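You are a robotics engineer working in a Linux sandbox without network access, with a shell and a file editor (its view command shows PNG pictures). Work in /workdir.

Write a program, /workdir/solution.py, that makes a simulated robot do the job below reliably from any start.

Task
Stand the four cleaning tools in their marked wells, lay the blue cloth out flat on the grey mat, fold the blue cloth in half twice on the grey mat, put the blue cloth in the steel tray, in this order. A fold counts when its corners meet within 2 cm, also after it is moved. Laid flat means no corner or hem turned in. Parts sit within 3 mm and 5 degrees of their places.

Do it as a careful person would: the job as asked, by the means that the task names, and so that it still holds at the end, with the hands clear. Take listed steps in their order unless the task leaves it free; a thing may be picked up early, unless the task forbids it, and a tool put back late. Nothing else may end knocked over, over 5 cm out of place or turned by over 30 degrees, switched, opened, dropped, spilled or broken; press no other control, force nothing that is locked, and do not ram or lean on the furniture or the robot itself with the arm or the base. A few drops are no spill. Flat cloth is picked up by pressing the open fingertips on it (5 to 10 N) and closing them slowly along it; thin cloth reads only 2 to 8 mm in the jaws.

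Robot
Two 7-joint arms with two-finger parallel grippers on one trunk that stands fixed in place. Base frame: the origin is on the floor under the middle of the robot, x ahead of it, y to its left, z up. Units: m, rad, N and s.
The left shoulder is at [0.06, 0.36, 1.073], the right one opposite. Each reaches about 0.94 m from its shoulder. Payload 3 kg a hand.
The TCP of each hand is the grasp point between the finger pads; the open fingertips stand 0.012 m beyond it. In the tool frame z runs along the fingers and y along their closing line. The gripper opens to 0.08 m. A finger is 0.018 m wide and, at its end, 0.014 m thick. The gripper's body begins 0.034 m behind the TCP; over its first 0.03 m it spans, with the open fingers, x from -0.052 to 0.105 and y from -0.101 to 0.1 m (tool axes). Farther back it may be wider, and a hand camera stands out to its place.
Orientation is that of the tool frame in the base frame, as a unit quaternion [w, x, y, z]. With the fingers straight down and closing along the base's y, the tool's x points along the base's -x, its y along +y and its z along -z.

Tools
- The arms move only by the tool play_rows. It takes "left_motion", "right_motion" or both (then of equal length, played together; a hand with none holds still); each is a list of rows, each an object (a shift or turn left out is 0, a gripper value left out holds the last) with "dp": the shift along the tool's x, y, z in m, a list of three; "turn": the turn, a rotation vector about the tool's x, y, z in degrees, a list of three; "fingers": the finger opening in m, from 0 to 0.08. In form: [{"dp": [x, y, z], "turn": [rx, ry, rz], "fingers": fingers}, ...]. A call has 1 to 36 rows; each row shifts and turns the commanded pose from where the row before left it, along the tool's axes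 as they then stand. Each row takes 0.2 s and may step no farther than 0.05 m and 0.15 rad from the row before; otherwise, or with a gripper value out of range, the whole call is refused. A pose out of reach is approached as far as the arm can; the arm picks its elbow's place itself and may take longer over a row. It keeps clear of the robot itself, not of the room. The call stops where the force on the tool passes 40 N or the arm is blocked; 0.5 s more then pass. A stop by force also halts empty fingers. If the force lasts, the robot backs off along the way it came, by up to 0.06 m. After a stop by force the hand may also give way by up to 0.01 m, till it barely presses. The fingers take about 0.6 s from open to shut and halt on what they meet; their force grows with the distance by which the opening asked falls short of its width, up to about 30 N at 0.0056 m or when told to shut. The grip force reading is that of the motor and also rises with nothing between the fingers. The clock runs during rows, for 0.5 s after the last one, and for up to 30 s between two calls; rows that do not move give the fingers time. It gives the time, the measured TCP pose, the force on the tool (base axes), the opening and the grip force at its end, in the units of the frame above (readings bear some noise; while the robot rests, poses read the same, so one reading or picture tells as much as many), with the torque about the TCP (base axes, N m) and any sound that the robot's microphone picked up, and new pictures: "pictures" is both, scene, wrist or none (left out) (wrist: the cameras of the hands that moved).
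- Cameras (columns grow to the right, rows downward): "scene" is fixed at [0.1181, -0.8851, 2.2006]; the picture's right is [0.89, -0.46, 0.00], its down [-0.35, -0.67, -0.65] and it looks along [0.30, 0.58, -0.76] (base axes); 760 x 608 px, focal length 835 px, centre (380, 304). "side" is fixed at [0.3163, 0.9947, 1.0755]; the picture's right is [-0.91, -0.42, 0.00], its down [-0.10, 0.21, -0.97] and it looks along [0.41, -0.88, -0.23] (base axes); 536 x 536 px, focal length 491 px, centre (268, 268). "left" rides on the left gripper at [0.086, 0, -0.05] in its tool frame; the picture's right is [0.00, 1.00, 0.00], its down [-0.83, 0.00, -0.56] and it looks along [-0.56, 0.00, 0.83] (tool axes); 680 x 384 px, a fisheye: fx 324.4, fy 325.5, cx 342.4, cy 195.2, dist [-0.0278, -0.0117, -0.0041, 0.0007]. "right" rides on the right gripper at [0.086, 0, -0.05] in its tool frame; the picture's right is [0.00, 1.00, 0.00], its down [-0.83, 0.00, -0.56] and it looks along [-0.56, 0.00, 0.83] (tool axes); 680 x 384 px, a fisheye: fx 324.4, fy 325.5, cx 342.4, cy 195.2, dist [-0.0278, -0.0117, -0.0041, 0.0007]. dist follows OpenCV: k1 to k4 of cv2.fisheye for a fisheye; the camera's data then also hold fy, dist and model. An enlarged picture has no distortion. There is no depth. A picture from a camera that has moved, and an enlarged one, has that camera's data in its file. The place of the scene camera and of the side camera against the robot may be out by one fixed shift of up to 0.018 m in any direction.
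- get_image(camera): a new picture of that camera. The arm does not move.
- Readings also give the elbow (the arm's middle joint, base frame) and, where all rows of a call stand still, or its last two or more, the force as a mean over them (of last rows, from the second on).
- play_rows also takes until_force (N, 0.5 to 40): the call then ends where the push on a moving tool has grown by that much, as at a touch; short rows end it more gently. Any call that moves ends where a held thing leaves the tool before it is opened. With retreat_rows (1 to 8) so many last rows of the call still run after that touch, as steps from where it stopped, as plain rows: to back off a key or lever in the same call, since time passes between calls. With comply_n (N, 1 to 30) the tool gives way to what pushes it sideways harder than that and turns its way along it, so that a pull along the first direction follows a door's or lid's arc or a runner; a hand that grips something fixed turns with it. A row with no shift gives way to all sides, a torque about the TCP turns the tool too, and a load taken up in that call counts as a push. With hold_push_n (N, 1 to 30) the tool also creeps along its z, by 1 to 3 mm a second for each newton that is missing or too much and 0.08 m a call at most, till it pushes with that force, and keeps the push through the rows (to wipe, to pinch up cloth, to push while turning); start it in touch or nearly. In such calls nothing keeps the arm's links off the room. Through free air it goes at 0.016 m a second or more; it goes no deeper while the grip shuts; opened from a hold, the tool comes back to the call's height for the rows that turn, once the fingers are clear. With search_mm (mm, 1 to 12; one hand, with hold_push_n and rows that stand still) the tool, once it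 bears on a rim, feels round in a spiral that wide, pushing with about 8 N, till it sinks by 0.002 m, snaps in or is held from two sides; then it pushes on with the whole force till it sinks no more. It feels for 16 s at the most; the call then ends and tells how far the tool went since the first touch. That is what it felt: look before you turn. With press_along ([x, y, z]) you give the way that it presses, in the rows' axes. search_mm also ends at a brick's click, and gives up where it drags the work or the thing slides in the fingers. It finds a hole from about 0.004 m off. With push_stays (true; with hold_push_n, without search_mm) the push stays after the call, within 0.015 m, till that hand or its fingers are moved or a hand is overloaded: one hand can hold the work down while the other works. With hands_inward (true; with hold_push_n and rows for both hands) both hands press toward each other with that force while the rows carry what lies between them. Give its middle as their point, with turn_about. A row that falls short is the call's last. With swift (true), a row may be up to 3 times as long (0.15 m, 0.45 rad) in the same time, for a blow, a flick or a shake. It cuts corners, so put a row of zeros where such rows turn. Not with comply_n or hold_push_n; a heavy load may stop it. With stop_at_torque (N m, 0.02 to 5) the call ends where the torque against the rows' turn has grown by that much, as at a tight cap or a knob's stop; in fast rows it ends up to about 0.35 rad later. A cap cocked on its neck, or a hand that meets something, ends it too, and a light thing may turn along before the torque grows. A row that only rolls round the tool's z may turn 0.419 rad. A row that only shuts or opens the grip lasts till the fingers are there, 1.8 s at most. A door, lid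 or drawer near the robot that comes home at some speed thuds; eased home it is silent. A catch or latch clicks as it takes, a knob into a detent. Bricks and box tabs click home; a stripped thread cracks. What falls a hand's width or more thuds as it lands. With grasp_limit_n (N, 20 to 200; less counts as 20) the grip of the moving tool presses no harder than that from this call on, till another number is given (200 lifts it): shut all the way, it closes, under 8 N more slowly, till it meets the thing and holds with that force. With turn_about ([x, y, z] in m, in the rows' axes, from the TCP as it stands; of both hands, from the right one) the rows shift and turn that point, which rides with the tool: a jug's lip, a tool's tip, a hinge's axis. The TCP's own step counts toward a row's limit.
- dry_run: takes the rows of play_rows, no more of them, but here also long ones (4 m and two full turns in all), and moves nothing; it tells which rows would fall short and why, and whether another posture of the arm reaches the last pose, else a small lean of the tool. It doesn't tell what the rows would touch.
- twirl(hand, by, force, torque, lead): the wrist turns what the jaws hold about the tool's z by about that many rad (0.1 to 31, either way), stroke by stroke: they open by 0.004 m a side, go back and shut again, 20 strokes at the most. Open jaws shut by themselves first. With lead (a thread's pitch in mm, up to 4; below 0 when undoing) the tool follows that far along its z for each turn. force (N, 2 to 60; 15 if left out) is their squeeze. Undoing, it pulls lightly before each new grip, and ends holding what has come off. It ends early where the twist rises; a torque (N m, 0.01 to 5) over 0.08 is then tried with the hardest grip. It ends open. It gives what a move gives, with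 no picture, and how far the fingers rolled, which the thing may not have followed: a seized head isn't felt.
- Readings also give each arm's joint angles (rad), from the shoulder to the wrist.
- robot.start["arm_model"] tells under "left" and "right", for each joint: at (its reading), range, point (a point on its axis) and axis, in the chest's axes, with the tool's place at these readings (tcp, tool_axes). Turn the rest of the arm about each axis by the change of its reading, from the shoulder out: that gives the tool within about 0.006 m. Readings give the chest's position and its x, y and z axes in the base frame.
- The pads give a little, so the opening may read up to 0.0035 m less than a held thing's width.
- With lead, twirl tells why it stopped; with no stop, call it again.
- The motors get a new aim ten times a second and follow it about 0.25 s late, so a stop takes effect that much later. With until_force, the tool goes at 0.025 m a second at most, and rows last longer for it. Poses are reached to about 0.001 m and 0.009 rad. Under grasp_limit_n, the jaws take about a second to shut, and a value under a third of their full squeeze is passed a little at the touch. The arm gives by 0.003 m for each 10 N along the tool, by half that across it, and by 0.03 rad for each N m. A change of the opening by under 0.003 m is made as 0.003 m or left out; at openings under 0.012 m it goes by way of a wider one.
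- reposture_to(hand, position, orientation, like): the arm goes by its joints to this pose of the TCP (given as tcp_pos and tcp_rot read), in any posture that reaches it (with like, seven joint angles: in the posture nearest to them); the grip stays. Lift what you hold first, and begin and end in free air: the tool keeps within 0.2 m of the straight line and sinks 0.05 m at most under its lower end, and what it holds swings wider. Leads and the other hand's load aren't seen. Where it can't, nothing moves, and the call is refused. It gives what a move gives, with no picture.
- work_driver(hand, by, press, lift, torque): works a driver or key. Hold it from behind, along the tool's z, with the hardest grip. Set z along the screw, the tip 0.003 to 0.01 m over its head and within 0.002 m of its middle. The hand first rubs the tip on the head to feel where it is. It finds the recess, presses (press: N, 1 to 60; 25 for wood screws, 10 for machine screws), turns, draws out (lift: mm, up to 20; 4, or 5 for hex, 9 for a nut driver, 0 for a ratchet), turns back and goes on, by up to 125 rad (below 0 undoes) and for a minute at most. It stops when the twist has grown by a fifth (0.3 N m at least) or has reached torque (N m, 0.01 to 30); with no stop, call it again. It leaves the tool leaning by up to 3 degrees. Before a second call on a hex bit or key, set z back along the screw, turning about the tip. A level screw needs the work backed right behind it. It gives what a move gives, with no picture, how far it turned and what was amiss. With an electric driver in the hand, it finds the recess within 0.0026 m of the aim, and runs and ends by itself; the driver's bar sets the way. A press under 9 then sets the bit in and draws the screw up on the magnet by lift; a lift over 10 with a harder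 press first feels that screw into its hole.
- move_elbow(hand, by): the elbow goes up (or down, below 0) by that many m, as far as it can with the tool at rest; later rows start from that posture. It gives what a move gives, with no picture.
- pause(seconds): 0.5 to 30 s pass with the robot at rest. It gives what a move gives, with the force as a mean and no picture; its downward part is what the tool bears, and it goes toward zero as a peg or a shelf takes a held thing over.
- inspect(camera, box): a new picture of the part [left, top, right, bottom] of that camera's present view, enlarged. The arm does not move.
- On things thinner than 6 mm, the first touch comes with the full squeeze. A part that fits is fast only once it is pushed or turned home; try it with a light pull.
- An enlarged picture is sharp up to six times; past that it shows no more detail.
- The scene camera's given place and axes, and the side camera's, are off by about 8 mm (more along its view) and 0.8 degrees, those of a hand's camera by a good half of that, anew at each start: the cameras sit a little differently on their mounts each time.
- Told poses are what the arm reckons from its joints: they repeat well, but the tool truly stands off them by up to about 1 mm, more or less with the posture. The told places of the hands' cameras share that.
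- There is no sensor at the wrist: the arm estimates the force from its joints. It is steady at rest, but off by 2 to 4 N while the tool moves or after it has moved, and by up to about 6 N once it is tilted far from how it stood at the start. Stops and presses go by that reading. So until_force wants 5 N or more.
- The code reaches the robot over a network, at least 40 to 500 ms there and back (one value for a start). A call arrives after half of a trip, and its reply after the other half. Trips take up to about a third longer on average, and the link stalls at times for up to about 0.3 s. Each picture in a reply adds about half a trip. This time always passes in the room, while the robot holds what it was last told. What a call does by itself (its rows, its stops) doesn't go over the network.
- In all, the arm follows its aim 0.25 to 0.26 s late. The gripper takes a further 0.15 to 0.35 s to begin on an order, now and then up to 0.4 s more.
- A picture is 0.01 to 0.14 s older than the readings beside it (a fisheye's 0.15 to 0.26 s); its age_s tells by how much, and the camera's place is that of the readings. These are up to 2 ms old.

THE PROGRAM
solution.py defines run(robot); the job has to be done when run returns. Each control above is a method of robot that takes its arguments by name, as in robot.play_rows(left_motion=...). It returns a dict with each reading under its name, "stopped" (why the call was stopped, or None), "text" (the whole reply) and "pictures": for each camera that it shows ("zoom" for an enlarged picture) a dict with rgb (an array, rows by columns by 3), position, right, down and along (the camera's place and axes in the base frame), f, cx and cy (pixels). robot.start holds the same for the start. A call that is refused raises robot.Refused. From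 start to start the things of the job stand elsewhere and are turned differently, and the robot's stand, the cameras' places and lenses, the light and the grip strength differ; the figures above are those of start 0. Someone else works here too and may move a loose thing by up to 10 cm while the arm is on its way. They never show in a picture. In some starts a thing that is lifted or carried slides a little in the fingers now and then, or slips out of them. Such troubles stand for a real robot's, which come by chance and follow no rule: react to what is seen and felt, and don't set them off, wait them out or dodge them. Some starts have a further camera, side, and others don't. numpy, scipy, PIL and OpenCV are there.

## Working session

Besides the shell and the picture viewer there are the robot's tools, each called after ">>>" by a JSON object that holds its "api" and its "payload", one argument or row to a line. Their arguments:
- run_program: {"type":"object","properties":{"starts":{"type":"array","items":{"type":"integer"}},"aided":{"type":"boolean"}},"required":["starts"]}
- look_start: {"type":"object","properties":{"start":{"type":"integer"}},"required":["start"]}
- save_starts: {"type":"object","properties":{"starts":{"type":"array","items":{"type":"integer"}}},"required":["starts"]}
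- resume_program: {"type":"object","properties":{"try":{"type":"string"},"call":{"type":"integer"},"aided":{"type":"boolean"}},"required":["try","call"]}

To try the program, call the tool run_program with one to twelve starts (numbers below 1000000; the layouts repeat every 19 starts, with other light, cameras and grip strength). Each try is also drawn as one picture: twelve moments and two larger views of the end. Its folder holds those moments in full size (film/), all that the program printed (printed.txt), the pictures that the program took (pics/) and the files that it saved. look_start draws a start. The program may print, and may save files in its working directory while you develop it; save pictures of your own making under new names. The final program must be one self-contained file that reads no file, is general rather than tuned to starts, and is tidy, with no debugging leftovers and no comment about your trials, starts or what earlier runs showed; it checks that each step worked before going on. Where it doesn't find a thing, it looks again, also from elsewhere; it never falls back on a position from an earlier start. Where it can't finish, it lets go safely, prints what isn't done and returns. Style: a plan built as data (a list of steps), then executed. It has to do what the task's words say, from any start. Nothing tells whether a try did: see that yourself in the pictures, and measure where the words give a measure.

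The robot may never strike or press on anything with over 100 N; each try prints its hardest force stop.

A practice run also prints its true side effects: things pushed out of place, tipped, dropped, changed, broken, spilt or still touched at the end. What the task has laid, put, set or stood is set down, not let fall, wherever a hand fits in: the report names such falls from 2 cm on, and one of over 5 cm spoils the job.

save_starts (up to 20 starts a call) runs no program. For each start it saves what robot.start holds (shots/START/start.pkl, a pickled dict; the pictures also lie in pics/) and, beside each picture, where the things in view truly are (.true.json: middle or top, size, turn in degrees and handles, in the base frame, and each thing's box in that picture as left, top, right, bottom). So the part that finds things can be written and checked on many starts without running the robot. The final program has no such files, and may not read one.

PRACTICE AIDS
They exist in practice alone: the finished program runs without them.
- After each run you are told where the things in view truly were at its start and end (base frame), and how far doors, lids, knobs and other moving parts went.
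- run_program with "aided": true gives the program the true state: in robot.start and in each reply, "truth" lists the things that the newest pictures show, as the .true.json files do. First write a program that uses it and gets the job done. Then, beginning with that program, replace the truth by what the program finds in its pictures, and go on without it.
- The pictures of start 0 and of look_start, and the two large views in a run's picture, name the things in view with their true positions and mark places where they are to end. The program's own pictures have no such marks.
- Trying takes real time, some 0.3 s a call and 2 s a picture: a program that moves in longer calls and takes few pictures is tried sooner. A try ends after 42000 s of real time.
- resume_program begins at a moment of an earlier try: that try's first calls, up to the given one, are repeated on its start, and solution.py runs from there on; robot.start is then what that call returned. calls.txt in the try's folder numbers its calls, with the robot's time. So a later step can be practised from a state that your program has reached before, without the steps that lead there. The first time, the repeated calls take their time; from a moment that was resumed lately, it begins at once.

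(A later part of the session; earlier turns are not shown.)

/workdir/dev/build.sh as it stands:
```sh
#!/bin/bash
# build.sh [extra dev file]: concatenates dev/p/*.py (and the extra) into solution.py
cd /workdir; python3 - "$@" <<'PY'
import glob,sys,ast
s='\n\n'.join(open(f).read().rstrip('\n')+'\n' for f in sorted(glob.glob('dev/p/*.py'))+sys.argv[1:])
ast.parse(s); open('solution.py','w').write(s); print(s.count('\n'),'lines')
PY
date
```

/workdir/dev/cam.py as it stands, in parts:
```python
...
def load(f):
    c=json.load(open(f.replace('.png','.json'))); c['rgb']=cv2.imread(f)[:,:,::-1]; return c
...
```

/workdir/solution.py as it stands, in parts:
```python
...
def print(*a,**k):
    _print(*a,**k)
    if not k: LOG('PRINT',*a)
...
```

>>> {"api": "run_program", "payload": {
  "starts": [218,224,225,226,227,228,229,230,231,232,233,234],
  "aided": true
}}

```text
start 218: the program ran to its end; ended at 416 s after 209 calls; force stops 0; side effects: none; picture: runs/086_start218/film.png
truly, at the start (base frame, m): dust blower middle [0.561, 0.563, 0.797], turned -99.0 degrees; dropper bottle middle [0.784, 0.497, 0.785], turned -113.0 degrees; swab tube middle [0.84, 0.432, 0.789], turned -56.0 degrees; lens brush middle [0.601, 0.491, 0.791], turned -64.0 degrees; blue cloth middle [0.548, -0.184, 0.746], its own corners [[0.459, -0.277, 0.741], [0.601, -0.348, 0.741], [0.558, -0.103, 0.749], [0.511, -0.019, 0.741]], 51% lying open; grey mat top [0.668, 0.165, 0.742], turned -90.0 degrees; steel tray top [0.813, -0.16, 0.744], turned -90.0 degrees; steel tray middle [0.813, -0.16, 0.752], turned -90.0 degrees
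truly, at the end (base frame, m): dust blower middle [0.775, 0.396, 0.803], turned -99.0 degrees; dropper bottle middle [0.703, 0.394, 0.791], turned -113.0 degrees; swab tube middle [0.633, 0.395, 0.795], turned -56.0 degrees; lens brush middle [0.572, 0.394, 0.797], turned -19.0 degrees; blue cloth middle [0.813, -0.162, 0.752], its own corners [[0.748, -0.103, 0.754], [0.751, -0.104, 0.754], [0.745, -0.098, 0.759], [0.745, -0.108, 0.757]], 24% lying open; grey mat top [0.668, 0.165, 0.742], turned -90.0 degrees; steel tray top [0.813, -0.16, 0.744], turned -90.0 degrees; thumb nut middle [0.668, 0.698, 0.746], turned 90.0 degrees; steel tray middle [0.813, -0.16, 0.752], turned -90.0 degrees; thumb nut middle [0.738, 0.698, 0.746], turned 90.0 degrees
The job is done.
END gap 10.2

start 224: the program ran to its end; ended at 467 s after 216 calls; force stops 0; side effects: none; picture: runs/086_start224/film.png
truly, at the start (base frame, m): dust blower middle [0.574, 0.466, 0.797], turned -130.0 degrees; dropper bottle middle [0.662, 0.485, 0.785], turned -38.0 degrees; swab tube middle [0.71, 0.428, 0.789], turned -74.0 degrees; lens brush middle [0.731, 0.468, 0.791], turned -92.0 degrees; blue cloth middle [0.546, -0.241, 0.746], its own corners [[0.464, -0.341, 0.741], [0.613, -0.4, 0.741], [0.55, -0.159, 0.749], [0.495, -0.079, 0.741]], 51% lying open; grey mat top [0.668, 0.115, 0.742], turned -90.0 degrees; steel tray top [0.813, -0.21, 0.744], turned -90.0 degrees; steel tray middle [0.813, -0.21, 0.752], turned -90.0 degrees; thumb nut middle [0.668, 0.648, 0.746], turned 90.0 degrees; thumb nut middle [0.738, 0.648, 0.746], turned 90.0 degrees
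truly, at the end (base frame, m): dust blower middle [0.775, 0.344, 0.803], turned -129.0 degrees; dropper bottle middle [0.702, 0.345, 0.791], turned 97.0 degrees; swab tube middle [0.634, 0.345, 0.795], turned -79.0 degrees; lens brush middle [0.572, 0.345, 0.798], turned -77.0 degrees; blue cloth middle [0.811, -0.207, 0.753], its own corners [[0.748, -0.14, 0.745], [0.752, -0.143, 0.746], [0.747, -0.14, 0.747], [0.748, -0.154, 0.748]], 25% lying open; grey mat top [0.668, 0.115, 0.742], turned -90.0 degrees; steel tray top [0.813, -0.21, 0.744], turned -90.0 degrees; thumb nut middle [0.668, 0.648, 0.746], turned 90.0 degrees; steel tray middle [0.813, -0.21, 0.752], turned -90.0 degrees; thumb nut middle [0.738, 0.648, 0.746], turned 90.0 degrees
Trouble: stopped in row 3 (left hand): the held thing left the tool; the commanded pose is now the measured one
The job is done.
END gap 14.3

start 225: the program ran to its end; ended at 408 s after 197 calls; force stops 0; side effects: none; picture: runs/086_start225/film.png
truly, at the start (base frame, m): dust blower middle [0.798, 0.401, 0.797], turned -98.0 degrees; dropper bottle middle [0.574, 0.422, 0.785], turned -39.0 degrees; swab tube middle [0.715, 0.408, 0.789], turned -115.0 degrees; lens brush middle [0.655, 0.399, 0.791], turned -92.0 degrees; blue cloth middle [0.564, -0.316, 0.746], its own corners [[0.494, -0.426, 0.741], [0.649, -0.465, 0.741], [0.557, -0.234, 0.748], [0.493, -0.161, 0.741]], 51% lying open; grey mat top [0.668, 0.065, 0.742], turned -90.0 degrees; steel tray top [0.813, -0.26, 0.744], turned -90.0 degrees; steel tray middle [0.813, -0.26, 0.752], turned -90.0 degrees; thumb nut middle [0.668, 0.598, 0.746], turned 90.0 degrees
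truly, at the end (base frame, m): dust blower middle [0.775, 0.295, 0.803], turned -98.0 degrees; dropper bottle middle [0.702, 0.295, 0.791], turned -24.0 degrees; swab tube middle [0.634, 0.295, 0.795], turned -100.0 degrees; lens brush middle [0.571, 0.295, 0.798], turned -17.0 degrees; blue cloth middle [0.812, -0.263, 0.752], its own corners [[0.749, -0.195, 0.747], [0.749, -0.198, 0.747], [0.746, -0.198, 0.749], [0.746, -0.211, 0.749]], 25% lying open; grey mat top [0.668, 0.065, 0.742], turned -90.0 degrees; steel tray top [0.813, -0.26, 0.744], turned -90.0 degrees; thumb nut middle [0.668, 0.598, 0.746], turned 90.0 degrees; steel tray middle [0.813, -0.26, 0.752], turned -90.0 degrees
The job is done.
END gap 16.4

start 226: the program ran to its end; ended at 428 s after 200 calls; force stops 0; side effects: none; picture: runs/086_start226/film.png
truly, at the start (base frame, m): dust blower middle [0.543, 0.456, 0.797], turned -177.0 degrees; dropper bottle middle [0.867, 0.434, 0.785], turned 131.0 degrees; swab tube middle [0.728, 0.469, 0.789], turned -97.0 degrees; lens brush middle [0.618, 0.47, 0.791], turned -86.0 degrees; blue cloth middle [0.555, -0.252, 0.746], its own corners [[0.478, -0.358, 0.741], [0.631, -0.408, 0.741], [0.553, -0.17, 0.749], [0.495, -0.093, 0.741]], 51% lying open; grey mat top [0.668, 0.115, 0.742], turned -90.0 degrees; steel tray top [0.813, -0.21, 0.744], turned -90.0 degrees
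truly, at the end (base frame, m): dust blower middle [0.775, 0.345, 0.803], turned -177.0 degrees; dropper bottle middle [0.702, 0.346, 0.791], turned 131.0 degrees; swab tube middle [0.635, 0.345, 0.795], turned -82.0 degrees; lens brush middle [0.571, 0.345, 0.798], turned -41.0 degrees; blue cloth middle [0.81, -0.214, 0.753], its own corners [[0.75, -0.146, 0.745], [0.751, -0.149, 0.746], [0.747, -0.146, 0.747], [0.747, -0.161, 0.748]], 25% lying open; grey mat top [0.668, 0.115, 0.742], turned -90.0 degrees; steel tray top [0.813, -0.21, 0.744], turned -90.0 degrees; thumb nut middle [0.668, 0.648, 0.746], turned 90.0 degrees; steel tray middle [0.813, -0.21, 0.752], turned -90.0 degrees
The job is done.
END gap 15.6

start 227: the program ran to its end; ended at 419 s after 202 calls; force stops 0; side effects: none; picture: runs/086_start227/film.png
truly, at the start (base frame, m): dust blower middle [0.717, 0.352, 0.797], turned -40.0 degrees; dropper bottle middle [0.74, 0.434, 0.785], turned 156.0 degrees; swab tube middle [0.602, 0.435, 0.789], turned -95.0 degrees; lens brush middle [0.535, 0.392, 0.791], turned -89.0 degrees; blue cloth middle [0.418, -0.266, 0.746], its own corners [[0.351, -0.378, 0.741], [0.507, -0.414, 0.741], [0.409, -0.185, 0.749], [0.344, -0.113, 0.741]], 51% lying open; grey mat top [0.568, 0.065, 0.742], turned -90.0 degrees; steel tray top [0.713, -0.26, 0.744], turned -90.0 degrees; steel tray middle [0.713, -0.26, 0.752], turned -90.0 degrees; thumb nut middle [0.568, 0.598, 0.746], turned 90.0 degrees
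truly, at the end (base frame, m): dust blower middle [0.675, 0.295, 0.803], turned -38.0 degrees; dropper bottle middle [0.602, 0.296, 0.791], turned -174.0 degrees; swab tube middle [0.534, 0.295, 0.795], turned -96.0 degrees; lens brush middle [0.471, 0.295, 0.798], turned -30.0 degrees; blue cloth middle [0.708, -0.263, 0.748], its own corners [[0.649, -0.194, 0.745], [0.649, -0.197, 0.747], [0.644, -0.192, 0.747], [0.648, -0.207, 0.749]], 27% lying open; grey mat top [0.568, 0.065, 0.742], turned -90.0 degrees; steel tray top [0.713, -0.26, 0.744], turned -90.0 degrees; thumb nut middle [0.568, 0.598, 0.746], turned 90.0 degrees; steel tray middle [0.713, -0.26, 0.752], turned -90.0 degrees; thumb nut middle [0.638, 0.598, 0.746], turned 90.0 degrees
The job is done.
END gap 15.7

start 228: the program ran to its end; ended at 437 s after 203 calls; force stops 0; side effects: none; picture: runs/086_start228/film.png
truly, at the start (base frame, m): dust blower middle [0.562, 0.526, 0.797], turned 94.0 degrees; dropper bottle middle [0.863, 0.533, 0.785], turned 16.0 degrees; swab tube middle [0.634, 0.5, 0.789], turned -106.0 degrees; lens brush middle [0.76, 0.489, 0.791], turned -67.0 degrees; blue cloth middle [0.635, -0.203, 0.746], its own corners [[0.568, -0.313, 0.741], [0.723, -0.35, 0.741], [0.626, -0.121, 0.749], [0.561, -0.049, 0.741]], 51% lying open; grey mat top [0.718, 0.165, 0.742], turned -90.0 degrees; steel tray top [0.863, -0.16, 0.744], turned -90.0 degrees; steel tray middle [0.863, -0.16, 0.752], turned -90.0 degrees
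truly, at the end (base frame, m): dust blower middle [0.825, 0.396, 0.803], turned 94.0 degrees; dropper bottle middle [0.751, 0.396, 0.791], turned 137.0 degrees; swab tube middle [0.684, 0.396, 0.795], turned -106.0 degrees; lens brush middle [0.621, 0.395, 0.798], turned 24.0 degrees; blue cloth middle [0.86, -0.161, 0.752], its own corners [[0.8, -0.095, 0.745], [0.802, -0.099, 0.746], [0.797, -0.093, 0.746], [0.795, -0.106, 0.748]], 25% lying open; grey mat top [0.718, 0.165, 0.742], turned -90.0 degrees; steel tray top [0.863, -0.16, 0.744], turned -90.0 degrees; thumb nut middle [0.718, 0.698, 0.746], turned 90.0 degrees; steel tray middle [0.863, -0.16, 0.752], turned -90.0 degrees; thumb nut middle [0.788, 0.698, 0.746], turned 90.0 degrees
The job is done.
END gap 13.3

start 229: the program ran to its end; ended at 428 s after 200 calls; force stops 0; side effects: none; picture: runs/086_start229/film.png
truly, at the start (base frame, m): dust blower middle [0.792, 0.562, 0.797], turned 124.0 degrees; dropper bottle middle [0.695, 0.59, 0.785], turned -121.0 degrees; swab tube middle [0.73, 0.542, 0.789], turned -91.0 degrees; lens brush middle [0.694, 0.522, 0.791], turned -84.0 degrees; blue cloth middle [0.565, -0.153, 0.746], its own corners [[0.492, -0.26, 0.741], [0.644, -0.306, 0.741], [0.561, -0.072, 0.749], [0.501, 0.004, 0.741]], 51% lying open; grey mat top [0.668, 0.215, 0.742], turned -90.0 degrees; steel tray top [0.813, -0.11, 0.744], turned -90.0 degrees; steel tray middle [0.813, -0.11, 0.752], turned -90.0 degrees
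truly, at the end (base frame, m): dust blower middle [0.776, 0.446, 0.803], turned 124.0 degrees; dropper bottle middle [0.701, 0.444, 0.791], turned -121.0 degrees; swab tube middle [0.634, 0.445, 0.795], turned -77.0 degrees; lens brush middle [0.572, 0.445, 0.798], turned 8.0 degrees; blue cloth middle [0.81, -0.111, 0.751], its own corners [[0.75, -0.045, 0.745], [0.752, -0.047, 0.746], [0.75, -0.043, 0.747], [0.746, -0.055, 0.748]], 25% lying open; grey mat top [0.668, 0.215, 0.742], turned -90.0 degrees; steel tray top [0.813, -0.11, 0.744], turned -90.0 degrees; thumb nut middle [0.668, 0.748, 0.746], turned 90.0 degrees; steel tray middle [0.813, -0.11, 0.752], turned -90.0 degrees; thumb nut middle [0.738, 0.748, 0.746], turned 90.0 degrees
The job is done.
END gap 12.7

start 230: the program ran to its end; ended at 447 s after 198 calls; force stops 0; side effects: none; picture: runs/086_start230/film.png
truly, at the start (base frame, m): dust blower middle [0.591, 0.404, 0.797], turned 59.0 degrees; dropper bottle middle [0.826, 0.402, 0.785], turned -64.0 degrees; swab tube middle [0.75, 0.365, 0.789], turned -91.0 degrees; lens brush middle [0.688, 0.413, 0.791], turned -91.0 degrees; blue cloth middle [0.591, -0.299, 0.746], its own corners [[0.503, -0.394, 0.741], [0.647, -0.462, 0.741], [0.598, -0.218, 0.75], [0.55, -0.134, 0.741]], 50% lying open; grey mat top [0.718, 0.065, 0.742], turned -90.0 degrees; steel tray top [0.863, -0.26, 0.744], turned -90.0 degrees
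truly, at the end (base frame, m): dust blower middle [0.825, 0.296, 0.803], turned 59.0 degrees; dropper bottle middle [0.752, 0.295, 0.791], turned -33.0 degrees; swab tube middle [0.684, 0.295, 0.795], turned -76.0 degrees; lens brush middle [0.622, 0.296, 0.798], turned -31.0 degrees; blue cloth middle [0.863, -0.261, 0.754], its own corners [[0.806, -0.193, 0.745], [0.809, -0.195, 0.746], [0.8, -0.193, 0.746], [0.802, -0.206, 0.747]], 24% lying open; grey mat top [0.718, 0.065, 0.742], turned -90.0 degrees; steel tray top [0.863, -0.26, 0.744], turned -90.0 degrees; thumb nut middle [0.718, 0.598, 0.746], turned 90.0 degrees; steel tray middle [0.863, -0.26, 0.752], turned -90.0 degrees; thumb nut middle [0.788, 0.598, 0.746], turned 90.0 degrees
The job is done.
END gap 13.7

start 231: the program ran to its end; ended at 457 s after 204 calls; force stops 0; side effects: none; picture: runs/086_start231/film.png
truly, at the start (base frame, m): dust blower middle [0.575, 0.518, 0.797], turned 129.0 degrees; dropper bottle middle [0.842, 0.517, 0.785], turned 152.0 degrees; swab tube middle [0.763, 0.512, 0.789], turned -84.0 degrees; lens brush middle [0.635, 0.493, 0.791], turned -96.0 degrees; blue cloth middle [0.601, -0.191, 0.746], its own corners [[0.514, -0.286, 0.741], [0.659, -0.353, 0.741], [0.609, -0.109, 0.749], [0.559, -0.026, 0.741]], 51% lying open; grey mat top [0.718, 0.165, 0.742], turned -90.0 degrees; steel tray top [0.863, -0.16, 0.744], turned -90.0 degrees; steel tray middle [0.863, -0.16, 0.752], turned -90.0 degrees
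truly, at the end (base frame, m): dust blower middle [0.826, 0.396, 0.803], turned 129.0 degrees; dropper bottle middle [0.753, 0.395, 0.791], turned 152.0 degrees; swab tube middle [0.684, 0.395, 0.795], turned -83.0 degrees; lens brush middle [0.621, 0.395, 0.798], turned -67.0 degrees; blue cloth middle [0.861, -0.16, 0.751], its own corners [[0.801, -0.095, 0.745], [0.803, -0.095, 0.746], [0.798, -0.09, 0.747], [0.799, -0.104, 0.749]], 26% lying open; grey mat top [0.718, 0.165, 0.742], turned -90.0 degrees; steel tray top [0.863, -0.16, 0.744], turned -90.0 degrees; thumb nut middle [0.718, 0.698, 0.746], turned 90.0 degrees; steel tray middle [0.863, -0.16, 0.752], turned -90.0 degrees; thumb nut middle [0.788, 0.698, 0.746], turned 90.0 degrees
The job is done.
END gap 14.2

start 232: the program ran to its end; ended at 380 s after 199 calls; force stops 0; side effects: none; picture: runs/086_start232/film.png
truly, at the start (base frame, m): dust blower middle [0.569, 0.405, 0.797], turned 84.0 degrees; dropper bottle middle [0.563, 0.329, 0.785], turned 33.0 degrees; swab tube middle [0.782, 0.366, 0.789], turned -86.0 degrees; lens brush middle [0.655, 0.413, 0.791], turned -71.0 degrees; blue cloth middle [0.621, -0.3, 0.746], its own corners [[0.561, -0.414, 0.741], [0.718, -0.443, 0.741], [0.607, -0.22, 0.749], [0.539, -0.152, 0.741]], 51% lying open; grey mat top [0.718, 0.065, 0.742], turned -90.0 degrees; steel tray top [0.863, -0.26, 0.744], turned -90.0 degrees; steel tray middle [0.863, -0.26, 0.752], turned -90.0 degrees
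truly, at the end (base frame, m): dust blower middle [0.826, 0.296, 0.803], turned 84.0 degrees; dropper bottle middle [0.753, 0.295, 0.791], turned 34.0 degrees; swab tube middle [0.684, 0.295, 0.795], turned -86.0 degrees; lens brush middle [0.622, 0.295, 0.798], turned -41.0 degrees; blue cloth middle [0.855, -0.255, 0.748], its own corners [[0.788, -0.187, 0.746], [0.794, -0.191, 0.746], [0.795, -0.187, 0.747], [0.793, -0.201, 0.748]], 26% lying open; grey mat top [0.718, 0.065, 0.742], turned -90.0 degrees; steel tray top [0.863, -0.26, 0.744], turned -90.0 degrees; thumb nut middle [0.718, 0.598, 0.746], turned 90.0 degrees; steel tray middle [0.863, -0.26, 0.752], turned -90.0 degrees; thumb nut middle [0.788, 0.598, 0.746], turned 90.0 degrees
The job is done.
END gap 15.0

start 233: the program ran to its end; ended at 423 s after 214 calls; force stops 0; side effects: none; picture: runs/086_start233/film.png
truly, at the start (base frame, m): dust blower middle [0.397, 0.436, 0.797], turned -87.0 degrees; dropper bottle middle [0.774, 0.473, 0.785], turned 68.0 degrees; swab tube middle [0.562, 0.49, 0.789], turned -58.0 degrees; lens brush middle [0.464, 0.42, 0.791], turned -97.0 degrees; blue cloth middle [0.434, -0.216, 0.746], its own corners [[0.363, -0.328, 0.741], [0.521, -0.365, 0.741], [0.426, -0.135, 0.749], [0.362, -0.062, 0.741]], 51% lying open; grey mat top [0.568, 0.115, 0.742], turned -90.0 degrees; steel tray top [0.713, -0.21, 0.744], turned -90.0 degrees; steel tray middle [0.713, -0.21, 0.752], turned -90.0 degrees; thumb nut middle [0.568, 0.648, 0.746], turned 90.0 degrees; thumb nut middle [0.638, 0.648, 0.746], turned 90.0 degrees; thumb nut middle [0.708, 0.648, 0.746], turned 90.0 degrees
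truly, at the end (base frame, m): dust blower middle [0.675, 0.346, 0.803], turned -87.0 degrees; dropper bottle middle [0.602, 0.345, 0.791], turned 68.0 degrees; swab tube middle [0.534, 0.346, 0.795], turned -57.0 degrees; lens brush middle [0.471, 0.345, 0.798], turned -82.0 degrees; blue cloth middle [0.714, -0.21, 0.752], its own corners [[0.65, -0.143, 0.746], [0.655, -0.147, 0.747], [0.647, -0.145, 0.749], [0.649, -0.159, 0.749]], 25% lying open; grey mat top [0.568, 0.115, 0.742], turned -90.0 degrees; steel tray top [0.713, -0.21, 0.744], turned -90.0 degrees; thumb nut middle [0.568, 0.648, 0.746], turned 90.0 degrees; steel tray middle [0.713, -0.21, 0.752], turned -90.0 degrees; thumb nut middle [0.638, 0.648, 0.746], turned 90.0 degrees
The job is done.
END gap 16.3

start 234: the program ran to its end; ended at 414 s after 196 calls; force stops 0; side effects: none; picture: runs/086_start234/film.png
truly, at the start (base frame, m): dust blower middle [0.577, 0.46, 0.797], turned 70.0 degrees; dropper bottle middle [0.649, 0.496, 0.785], turned -121.0 degrees; swab tube middle [0.854, 0.47, 0.789], turned -86.0 degrees; lens brush middle [0.751, 0.453, 0.791], turned -117.0 degrees; blue cloth middle [0.628, -0.226, 0.746], its own corners [[0.56, -0.337, 0.741], [0.716, -0.374, 0.741], [0.619, -0.144, 0.749], [0.555, -0.073, 0.741]], 52% lying open; grey mat top [0.768, 0.115, 0.742], turned -90.0 degrees; steel tray top [0.913, -0.21, 0.744], turned -90.0 degrees; thumb nut middle [0.768, 0.648, 0.746], turned 90.0 degrees
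truly, at the end (base frame, m): dust blower middle [0.875, 0.346, 0.803], turned 70.0 degrees; dropper bottle middle [0.802, 0.346, 0.791], turned 14.0 degrees; swab tube middle [0.734, 0.345, 0.795], turned -26.0 degrees; lens brush middle [0.671, 0.345, 0.798], turned -57.0 degrees; blue cloth middle [0.893, -0.21, 0.752], its own corners [[0.83, -0.14, 0.745], [0.832, -0.143, 0.746], [0.829, -0.142, 0.747], [0.828, -0.156, 0.748]], 25% lying open; grey mat top [0.768, 0.115, 0.742], turned -90.0 degrees; steel tray top [0.913, -0.21, 0.744], turned -90.0 degrees; thumb nut middle [0.768, 0.648, 0.746], turned 90.0 degrees; steel tray middle [0.913, -0.21, 0.752], turned -90.0 degrees; thumb nut middle [0.838, 0.648, 0.746], turned 90.0 degrees
The job is done.
END gap 16.4
```

```bash
cd /workdir && for r in runs/086_*; do echo $r $(grep -h "overhang" $r/log.txt | sed 's/.*-> //' | tr '\n' ' '); done; grep -n "=====\|TROUBLE\|PRINT" runs/086_start218/log.txt | cut -c1-160
```

```text
runs/086_start218 ([ 0.5858 -0.391 0. ], 0.0208) ([ 0.5638 -0.4047 0. ], 0.0345) ([ 0.5634 -0.4047 0. ], 0.0345)
runs/086_start224 ([ 0.5647 -0.4518 0. ], 0.0322) ([ 0.5651 -0.4518 0. ], 0.0321) ([ 0.5655 -0.4518 0. ], 0.0322)
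runs/086_start225 ([ 0.5634 -0.505 0. ], 0.0353) ([ 0.5634 -0.505 0. ], 0.0353) ([ 0.5634 -0.505 0. ], 0.0353)
runs/086_start226 ([ 0.5581 -0.4551 0. ], 0.0353) ([ 0.5585 -0.4544 0. ], 0.0345) ([ 0.5581 -0.4544 0. ], 0.0346)
runs/086_start227 ([ 0.4622 -0.5019 0. ], 0.0330) ([ 0.4622 -0.5019 0. ], 0.0330) ([ 0.4614 -0.5027 0. ], 0.0337)
runs/086_start228 ([ 0.6132 -0.4022 0. ], 0.0330) ([ 0.6132 -0.4022 0. ], 0.0330) ([ 0.6128 -0.4023 0. ], 0.0331)
runs/086_start229 ([ 0.5607 -0.354 0. ], 0.0329) ([ 0.5611 -0.3541 0. ], 0.0330) ([ 0.5615 -0.3542 0. ], 0.0331)
runs/086_start230 ([ 0.6169 -0.5017 0. ], 0.0314) ([ 0.6173 -0.5017 0. ], 0.0313) ([ 0.6173 -0.5018 0. ], 0.0315)
runs/086_start231 ([ 0.6127 -0.4038 0. ], 0.0337) ([ 0.6131 -0.4038 0. ], 0.0337) ([ 0.6127 -0.4031 0. ], 0.0330)
runs/086_start232 ([ 0.615 -0.5015 0. ], 0.0330) ([ 0.615 -0.5015 0. ], 0.0330) ([ 0.615 -0.5015 0. ], 0.0330)
runs/086_start233 ([ 0.4644 -0.4522 0. ], 0.0329) ([ 0.4648 -0.4522 0. ], 0.0329) ([ 0.4644 -0.4522 0. ], 0.0329)
runs/086_start234 ([ 0.6647 -0.4524 0. ], 0.0321) ([ 0.6651 -0.4524 0. ], 0.0322) ([ 0.6655 -0.4524 0. ], 0.0321)
1:[0 0s] ===== find the mat and the wells
2:[14 30s] ===== stand the four tools in their wells
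4:[89 156s] ===== set the right camera by the mat
5:[99 176s] ===== lay the cloth out flat on the mat
15:[135 258s] ===== fold the cloth in half
21:[147 289s] ===== fold the cloth in half again
27:[163 320s] ===== press the corners together
31:[174 341s] ===== slide the cloth to the bench's edge
35:[184 363s] ===== let its open corner stand out there
40:[193 375s] ===== put the cloth in the tray
49:[208 413s] ===== leave the cloth folded inside the tray, with the hands clear
50:[209 416s] PRINT The job is done.
51:[209 416s] PRINT END gap 10.2
```

```bash
cd /workdir && cat > dev/marg.py <<'E'
import pickle,glob,sys,numpy as np,itertools
for r in sorted(glob.glob('runs/'+sys.argv[1]+'_*')):
    N=pickle.load(open(r+'/notes.pkl','rb')); out=[]
    for kind,n,C,rim,mat,x in N:
        d=np.linalg.norm(C[:,None]-C[None],axis=2)*1e3
        if kind=='flat': out.append('flat sides %s z %.0f matmargin %.0f'%(np.round([d[i,(i+1)%4] for i in range(4)]).astype(int).tolist(),C[:,2].max()*1e3,((np.array([.18,.175])-abs(C-mat)[:,:2]).min()*1e3)))
        elif kind=='half': out.append('half %s'%np.round(np.sort(d[np.triu_indices(4,1)])[:2]).astype(int).tolist())
        else: out.append('p%.0f'%d.max())
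    print(r[5:],' '.join(out))
E
python3 dev/marg.py 086; grep -h "MAT_HALF =" dev/p/*.py; grep -v "^\[.*find_cloth" runs/086_start224/log.txt | head -20 | cut -c1-200; dev/build.sh && python3 dev/smoke.py && cmp solution.py dev/final_086.py && rm -rf dev/p_086 && cp -r dev/p dev/p_086
```

```text
086_start218 flat sides [266, 275, 270, 270] z 3 matmargin 12 half [2, 5] p13 p13 p14 p13 p13 p10
086_start224 flat sides [265, 274, 271, 269] z 3 matmargin 14 half [1, 12] p12 p10 p10 p10 p10 p14
086_start225 flat sides [266, 275, 269, 269] z 3 matmargin 14 half [1, 5] p10 p9 p10 p10 p10 p16
086_start226 flat sides [268, 276, 272, 272] z 3 matmargin 11 half [1, 5] p14 p11 p12 p12 p12 p16
086_start227 flat sides [266, 275, 270, 269] z 3 matmargin 14 half [2, 5] p14 p13 p12 p12 p12 p16
086_start228 flat sides [265, 274, 270, 269] z 3 matmargin 11 half [1, 5] p10 p9 p9 p9 p9 p13
086_start229 flat sides [266, 274, 269, 270] z 3 matmargin 14 half [1, 5] p10 p7 p8 p8 p8 p13
086_start230 flat sides [267, 276, 270, 271] z 3 matmargin 15 half [2, 4] p11 p9 p10 p10 p10 p14
086_start231 flat sides [266, 274, 270, 271] z 3 matmargin 13 half [3, 4] p11 p10 p10 p10 p10 p14
086_start232 flat sides [266, 276, 270, 268] z 3 matmargin 12 half [3, 5] p14 p11 p11 p11 p11 p15
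086_start233 flat sides [268, 277, 270, 273] z 5 matmargin 13 half [3, 5] p14 p12 p12 p12 p12 p16
086_start234 flat sides [265, 275, 268, 269] z 3 matmargin 14 half [1, 5] p11 p8 p9 p9 p9 p16
MAT_HALF = vec(0.18, 0.175, 0)
[0 0s] ===== find the mat and the wells
[14 31s] ===== stand the four tools in their wells
[45 97s]    STOP stopped in row 3 (left hand): the held thing left the tool; the commanded pose is now the measured one
[45 98s] PRINT Trouble: stopped in row 3 (left hand): the held thing left the tool; the commanded pose is now the measured one
[47 101s] ===== stand the four tools in their wells
[84 167s]    STOP stopped in row 10 (left hand): the force on the tool changed by as much as was asked; the commanded pose now l
[105 206s] ===== set the right camera by the mat
[114 226s] ===== lay the cloth out flat on the mat
[117 234s]    hem [[0.5, 1.2, 1.0], [-0.6, -0.4, 1.0]]
[117 234s]    hem [[0.5, 1.2, 1.0], [-0.6, -0.4, 1.0]]
[125 251s]    hem [[-1.3, 0.4, 1.0], [-1.7, 1.4, 1.0]]
[129 256s]    STOP stopped in row 33 (right hand): the held thing left the tool; the commanded pose is now the measured one
[130 269s]    pinched [(0.0018, np.float64(0.0138)), (0.0018, np.float64(0.0133))]
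[148 306s] NOTE (flat, True, 0.9480) | true [[518.0, -47.0, 3.0], [783.0, -47.0, 3.0], [785.0, 227.0, 3.0], [514.0, 222.0, 3.0]]
[148 306s] ===== fold the cloth in half
[153 320s]    pinched [(0.0018, np.float64(0.0159)), (0.0018, np.float64(0.0153))]
[154 321s] off_middle (left) -> 0.0070 
[155 322s] off_middle (right) -> 0.0040 
[161 340s] NOTE (half) | true [[638.0, -52.0, 6.0], [638.0, -53.0, 7.0], [643.0, 223.0, 13.0], [632.0, 221.0, 16.0]]
[161 340s] ===== fold the cloth in half again
1698 lines
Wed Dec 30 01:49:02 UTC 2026
The job is done.
103 calls 194 s
```

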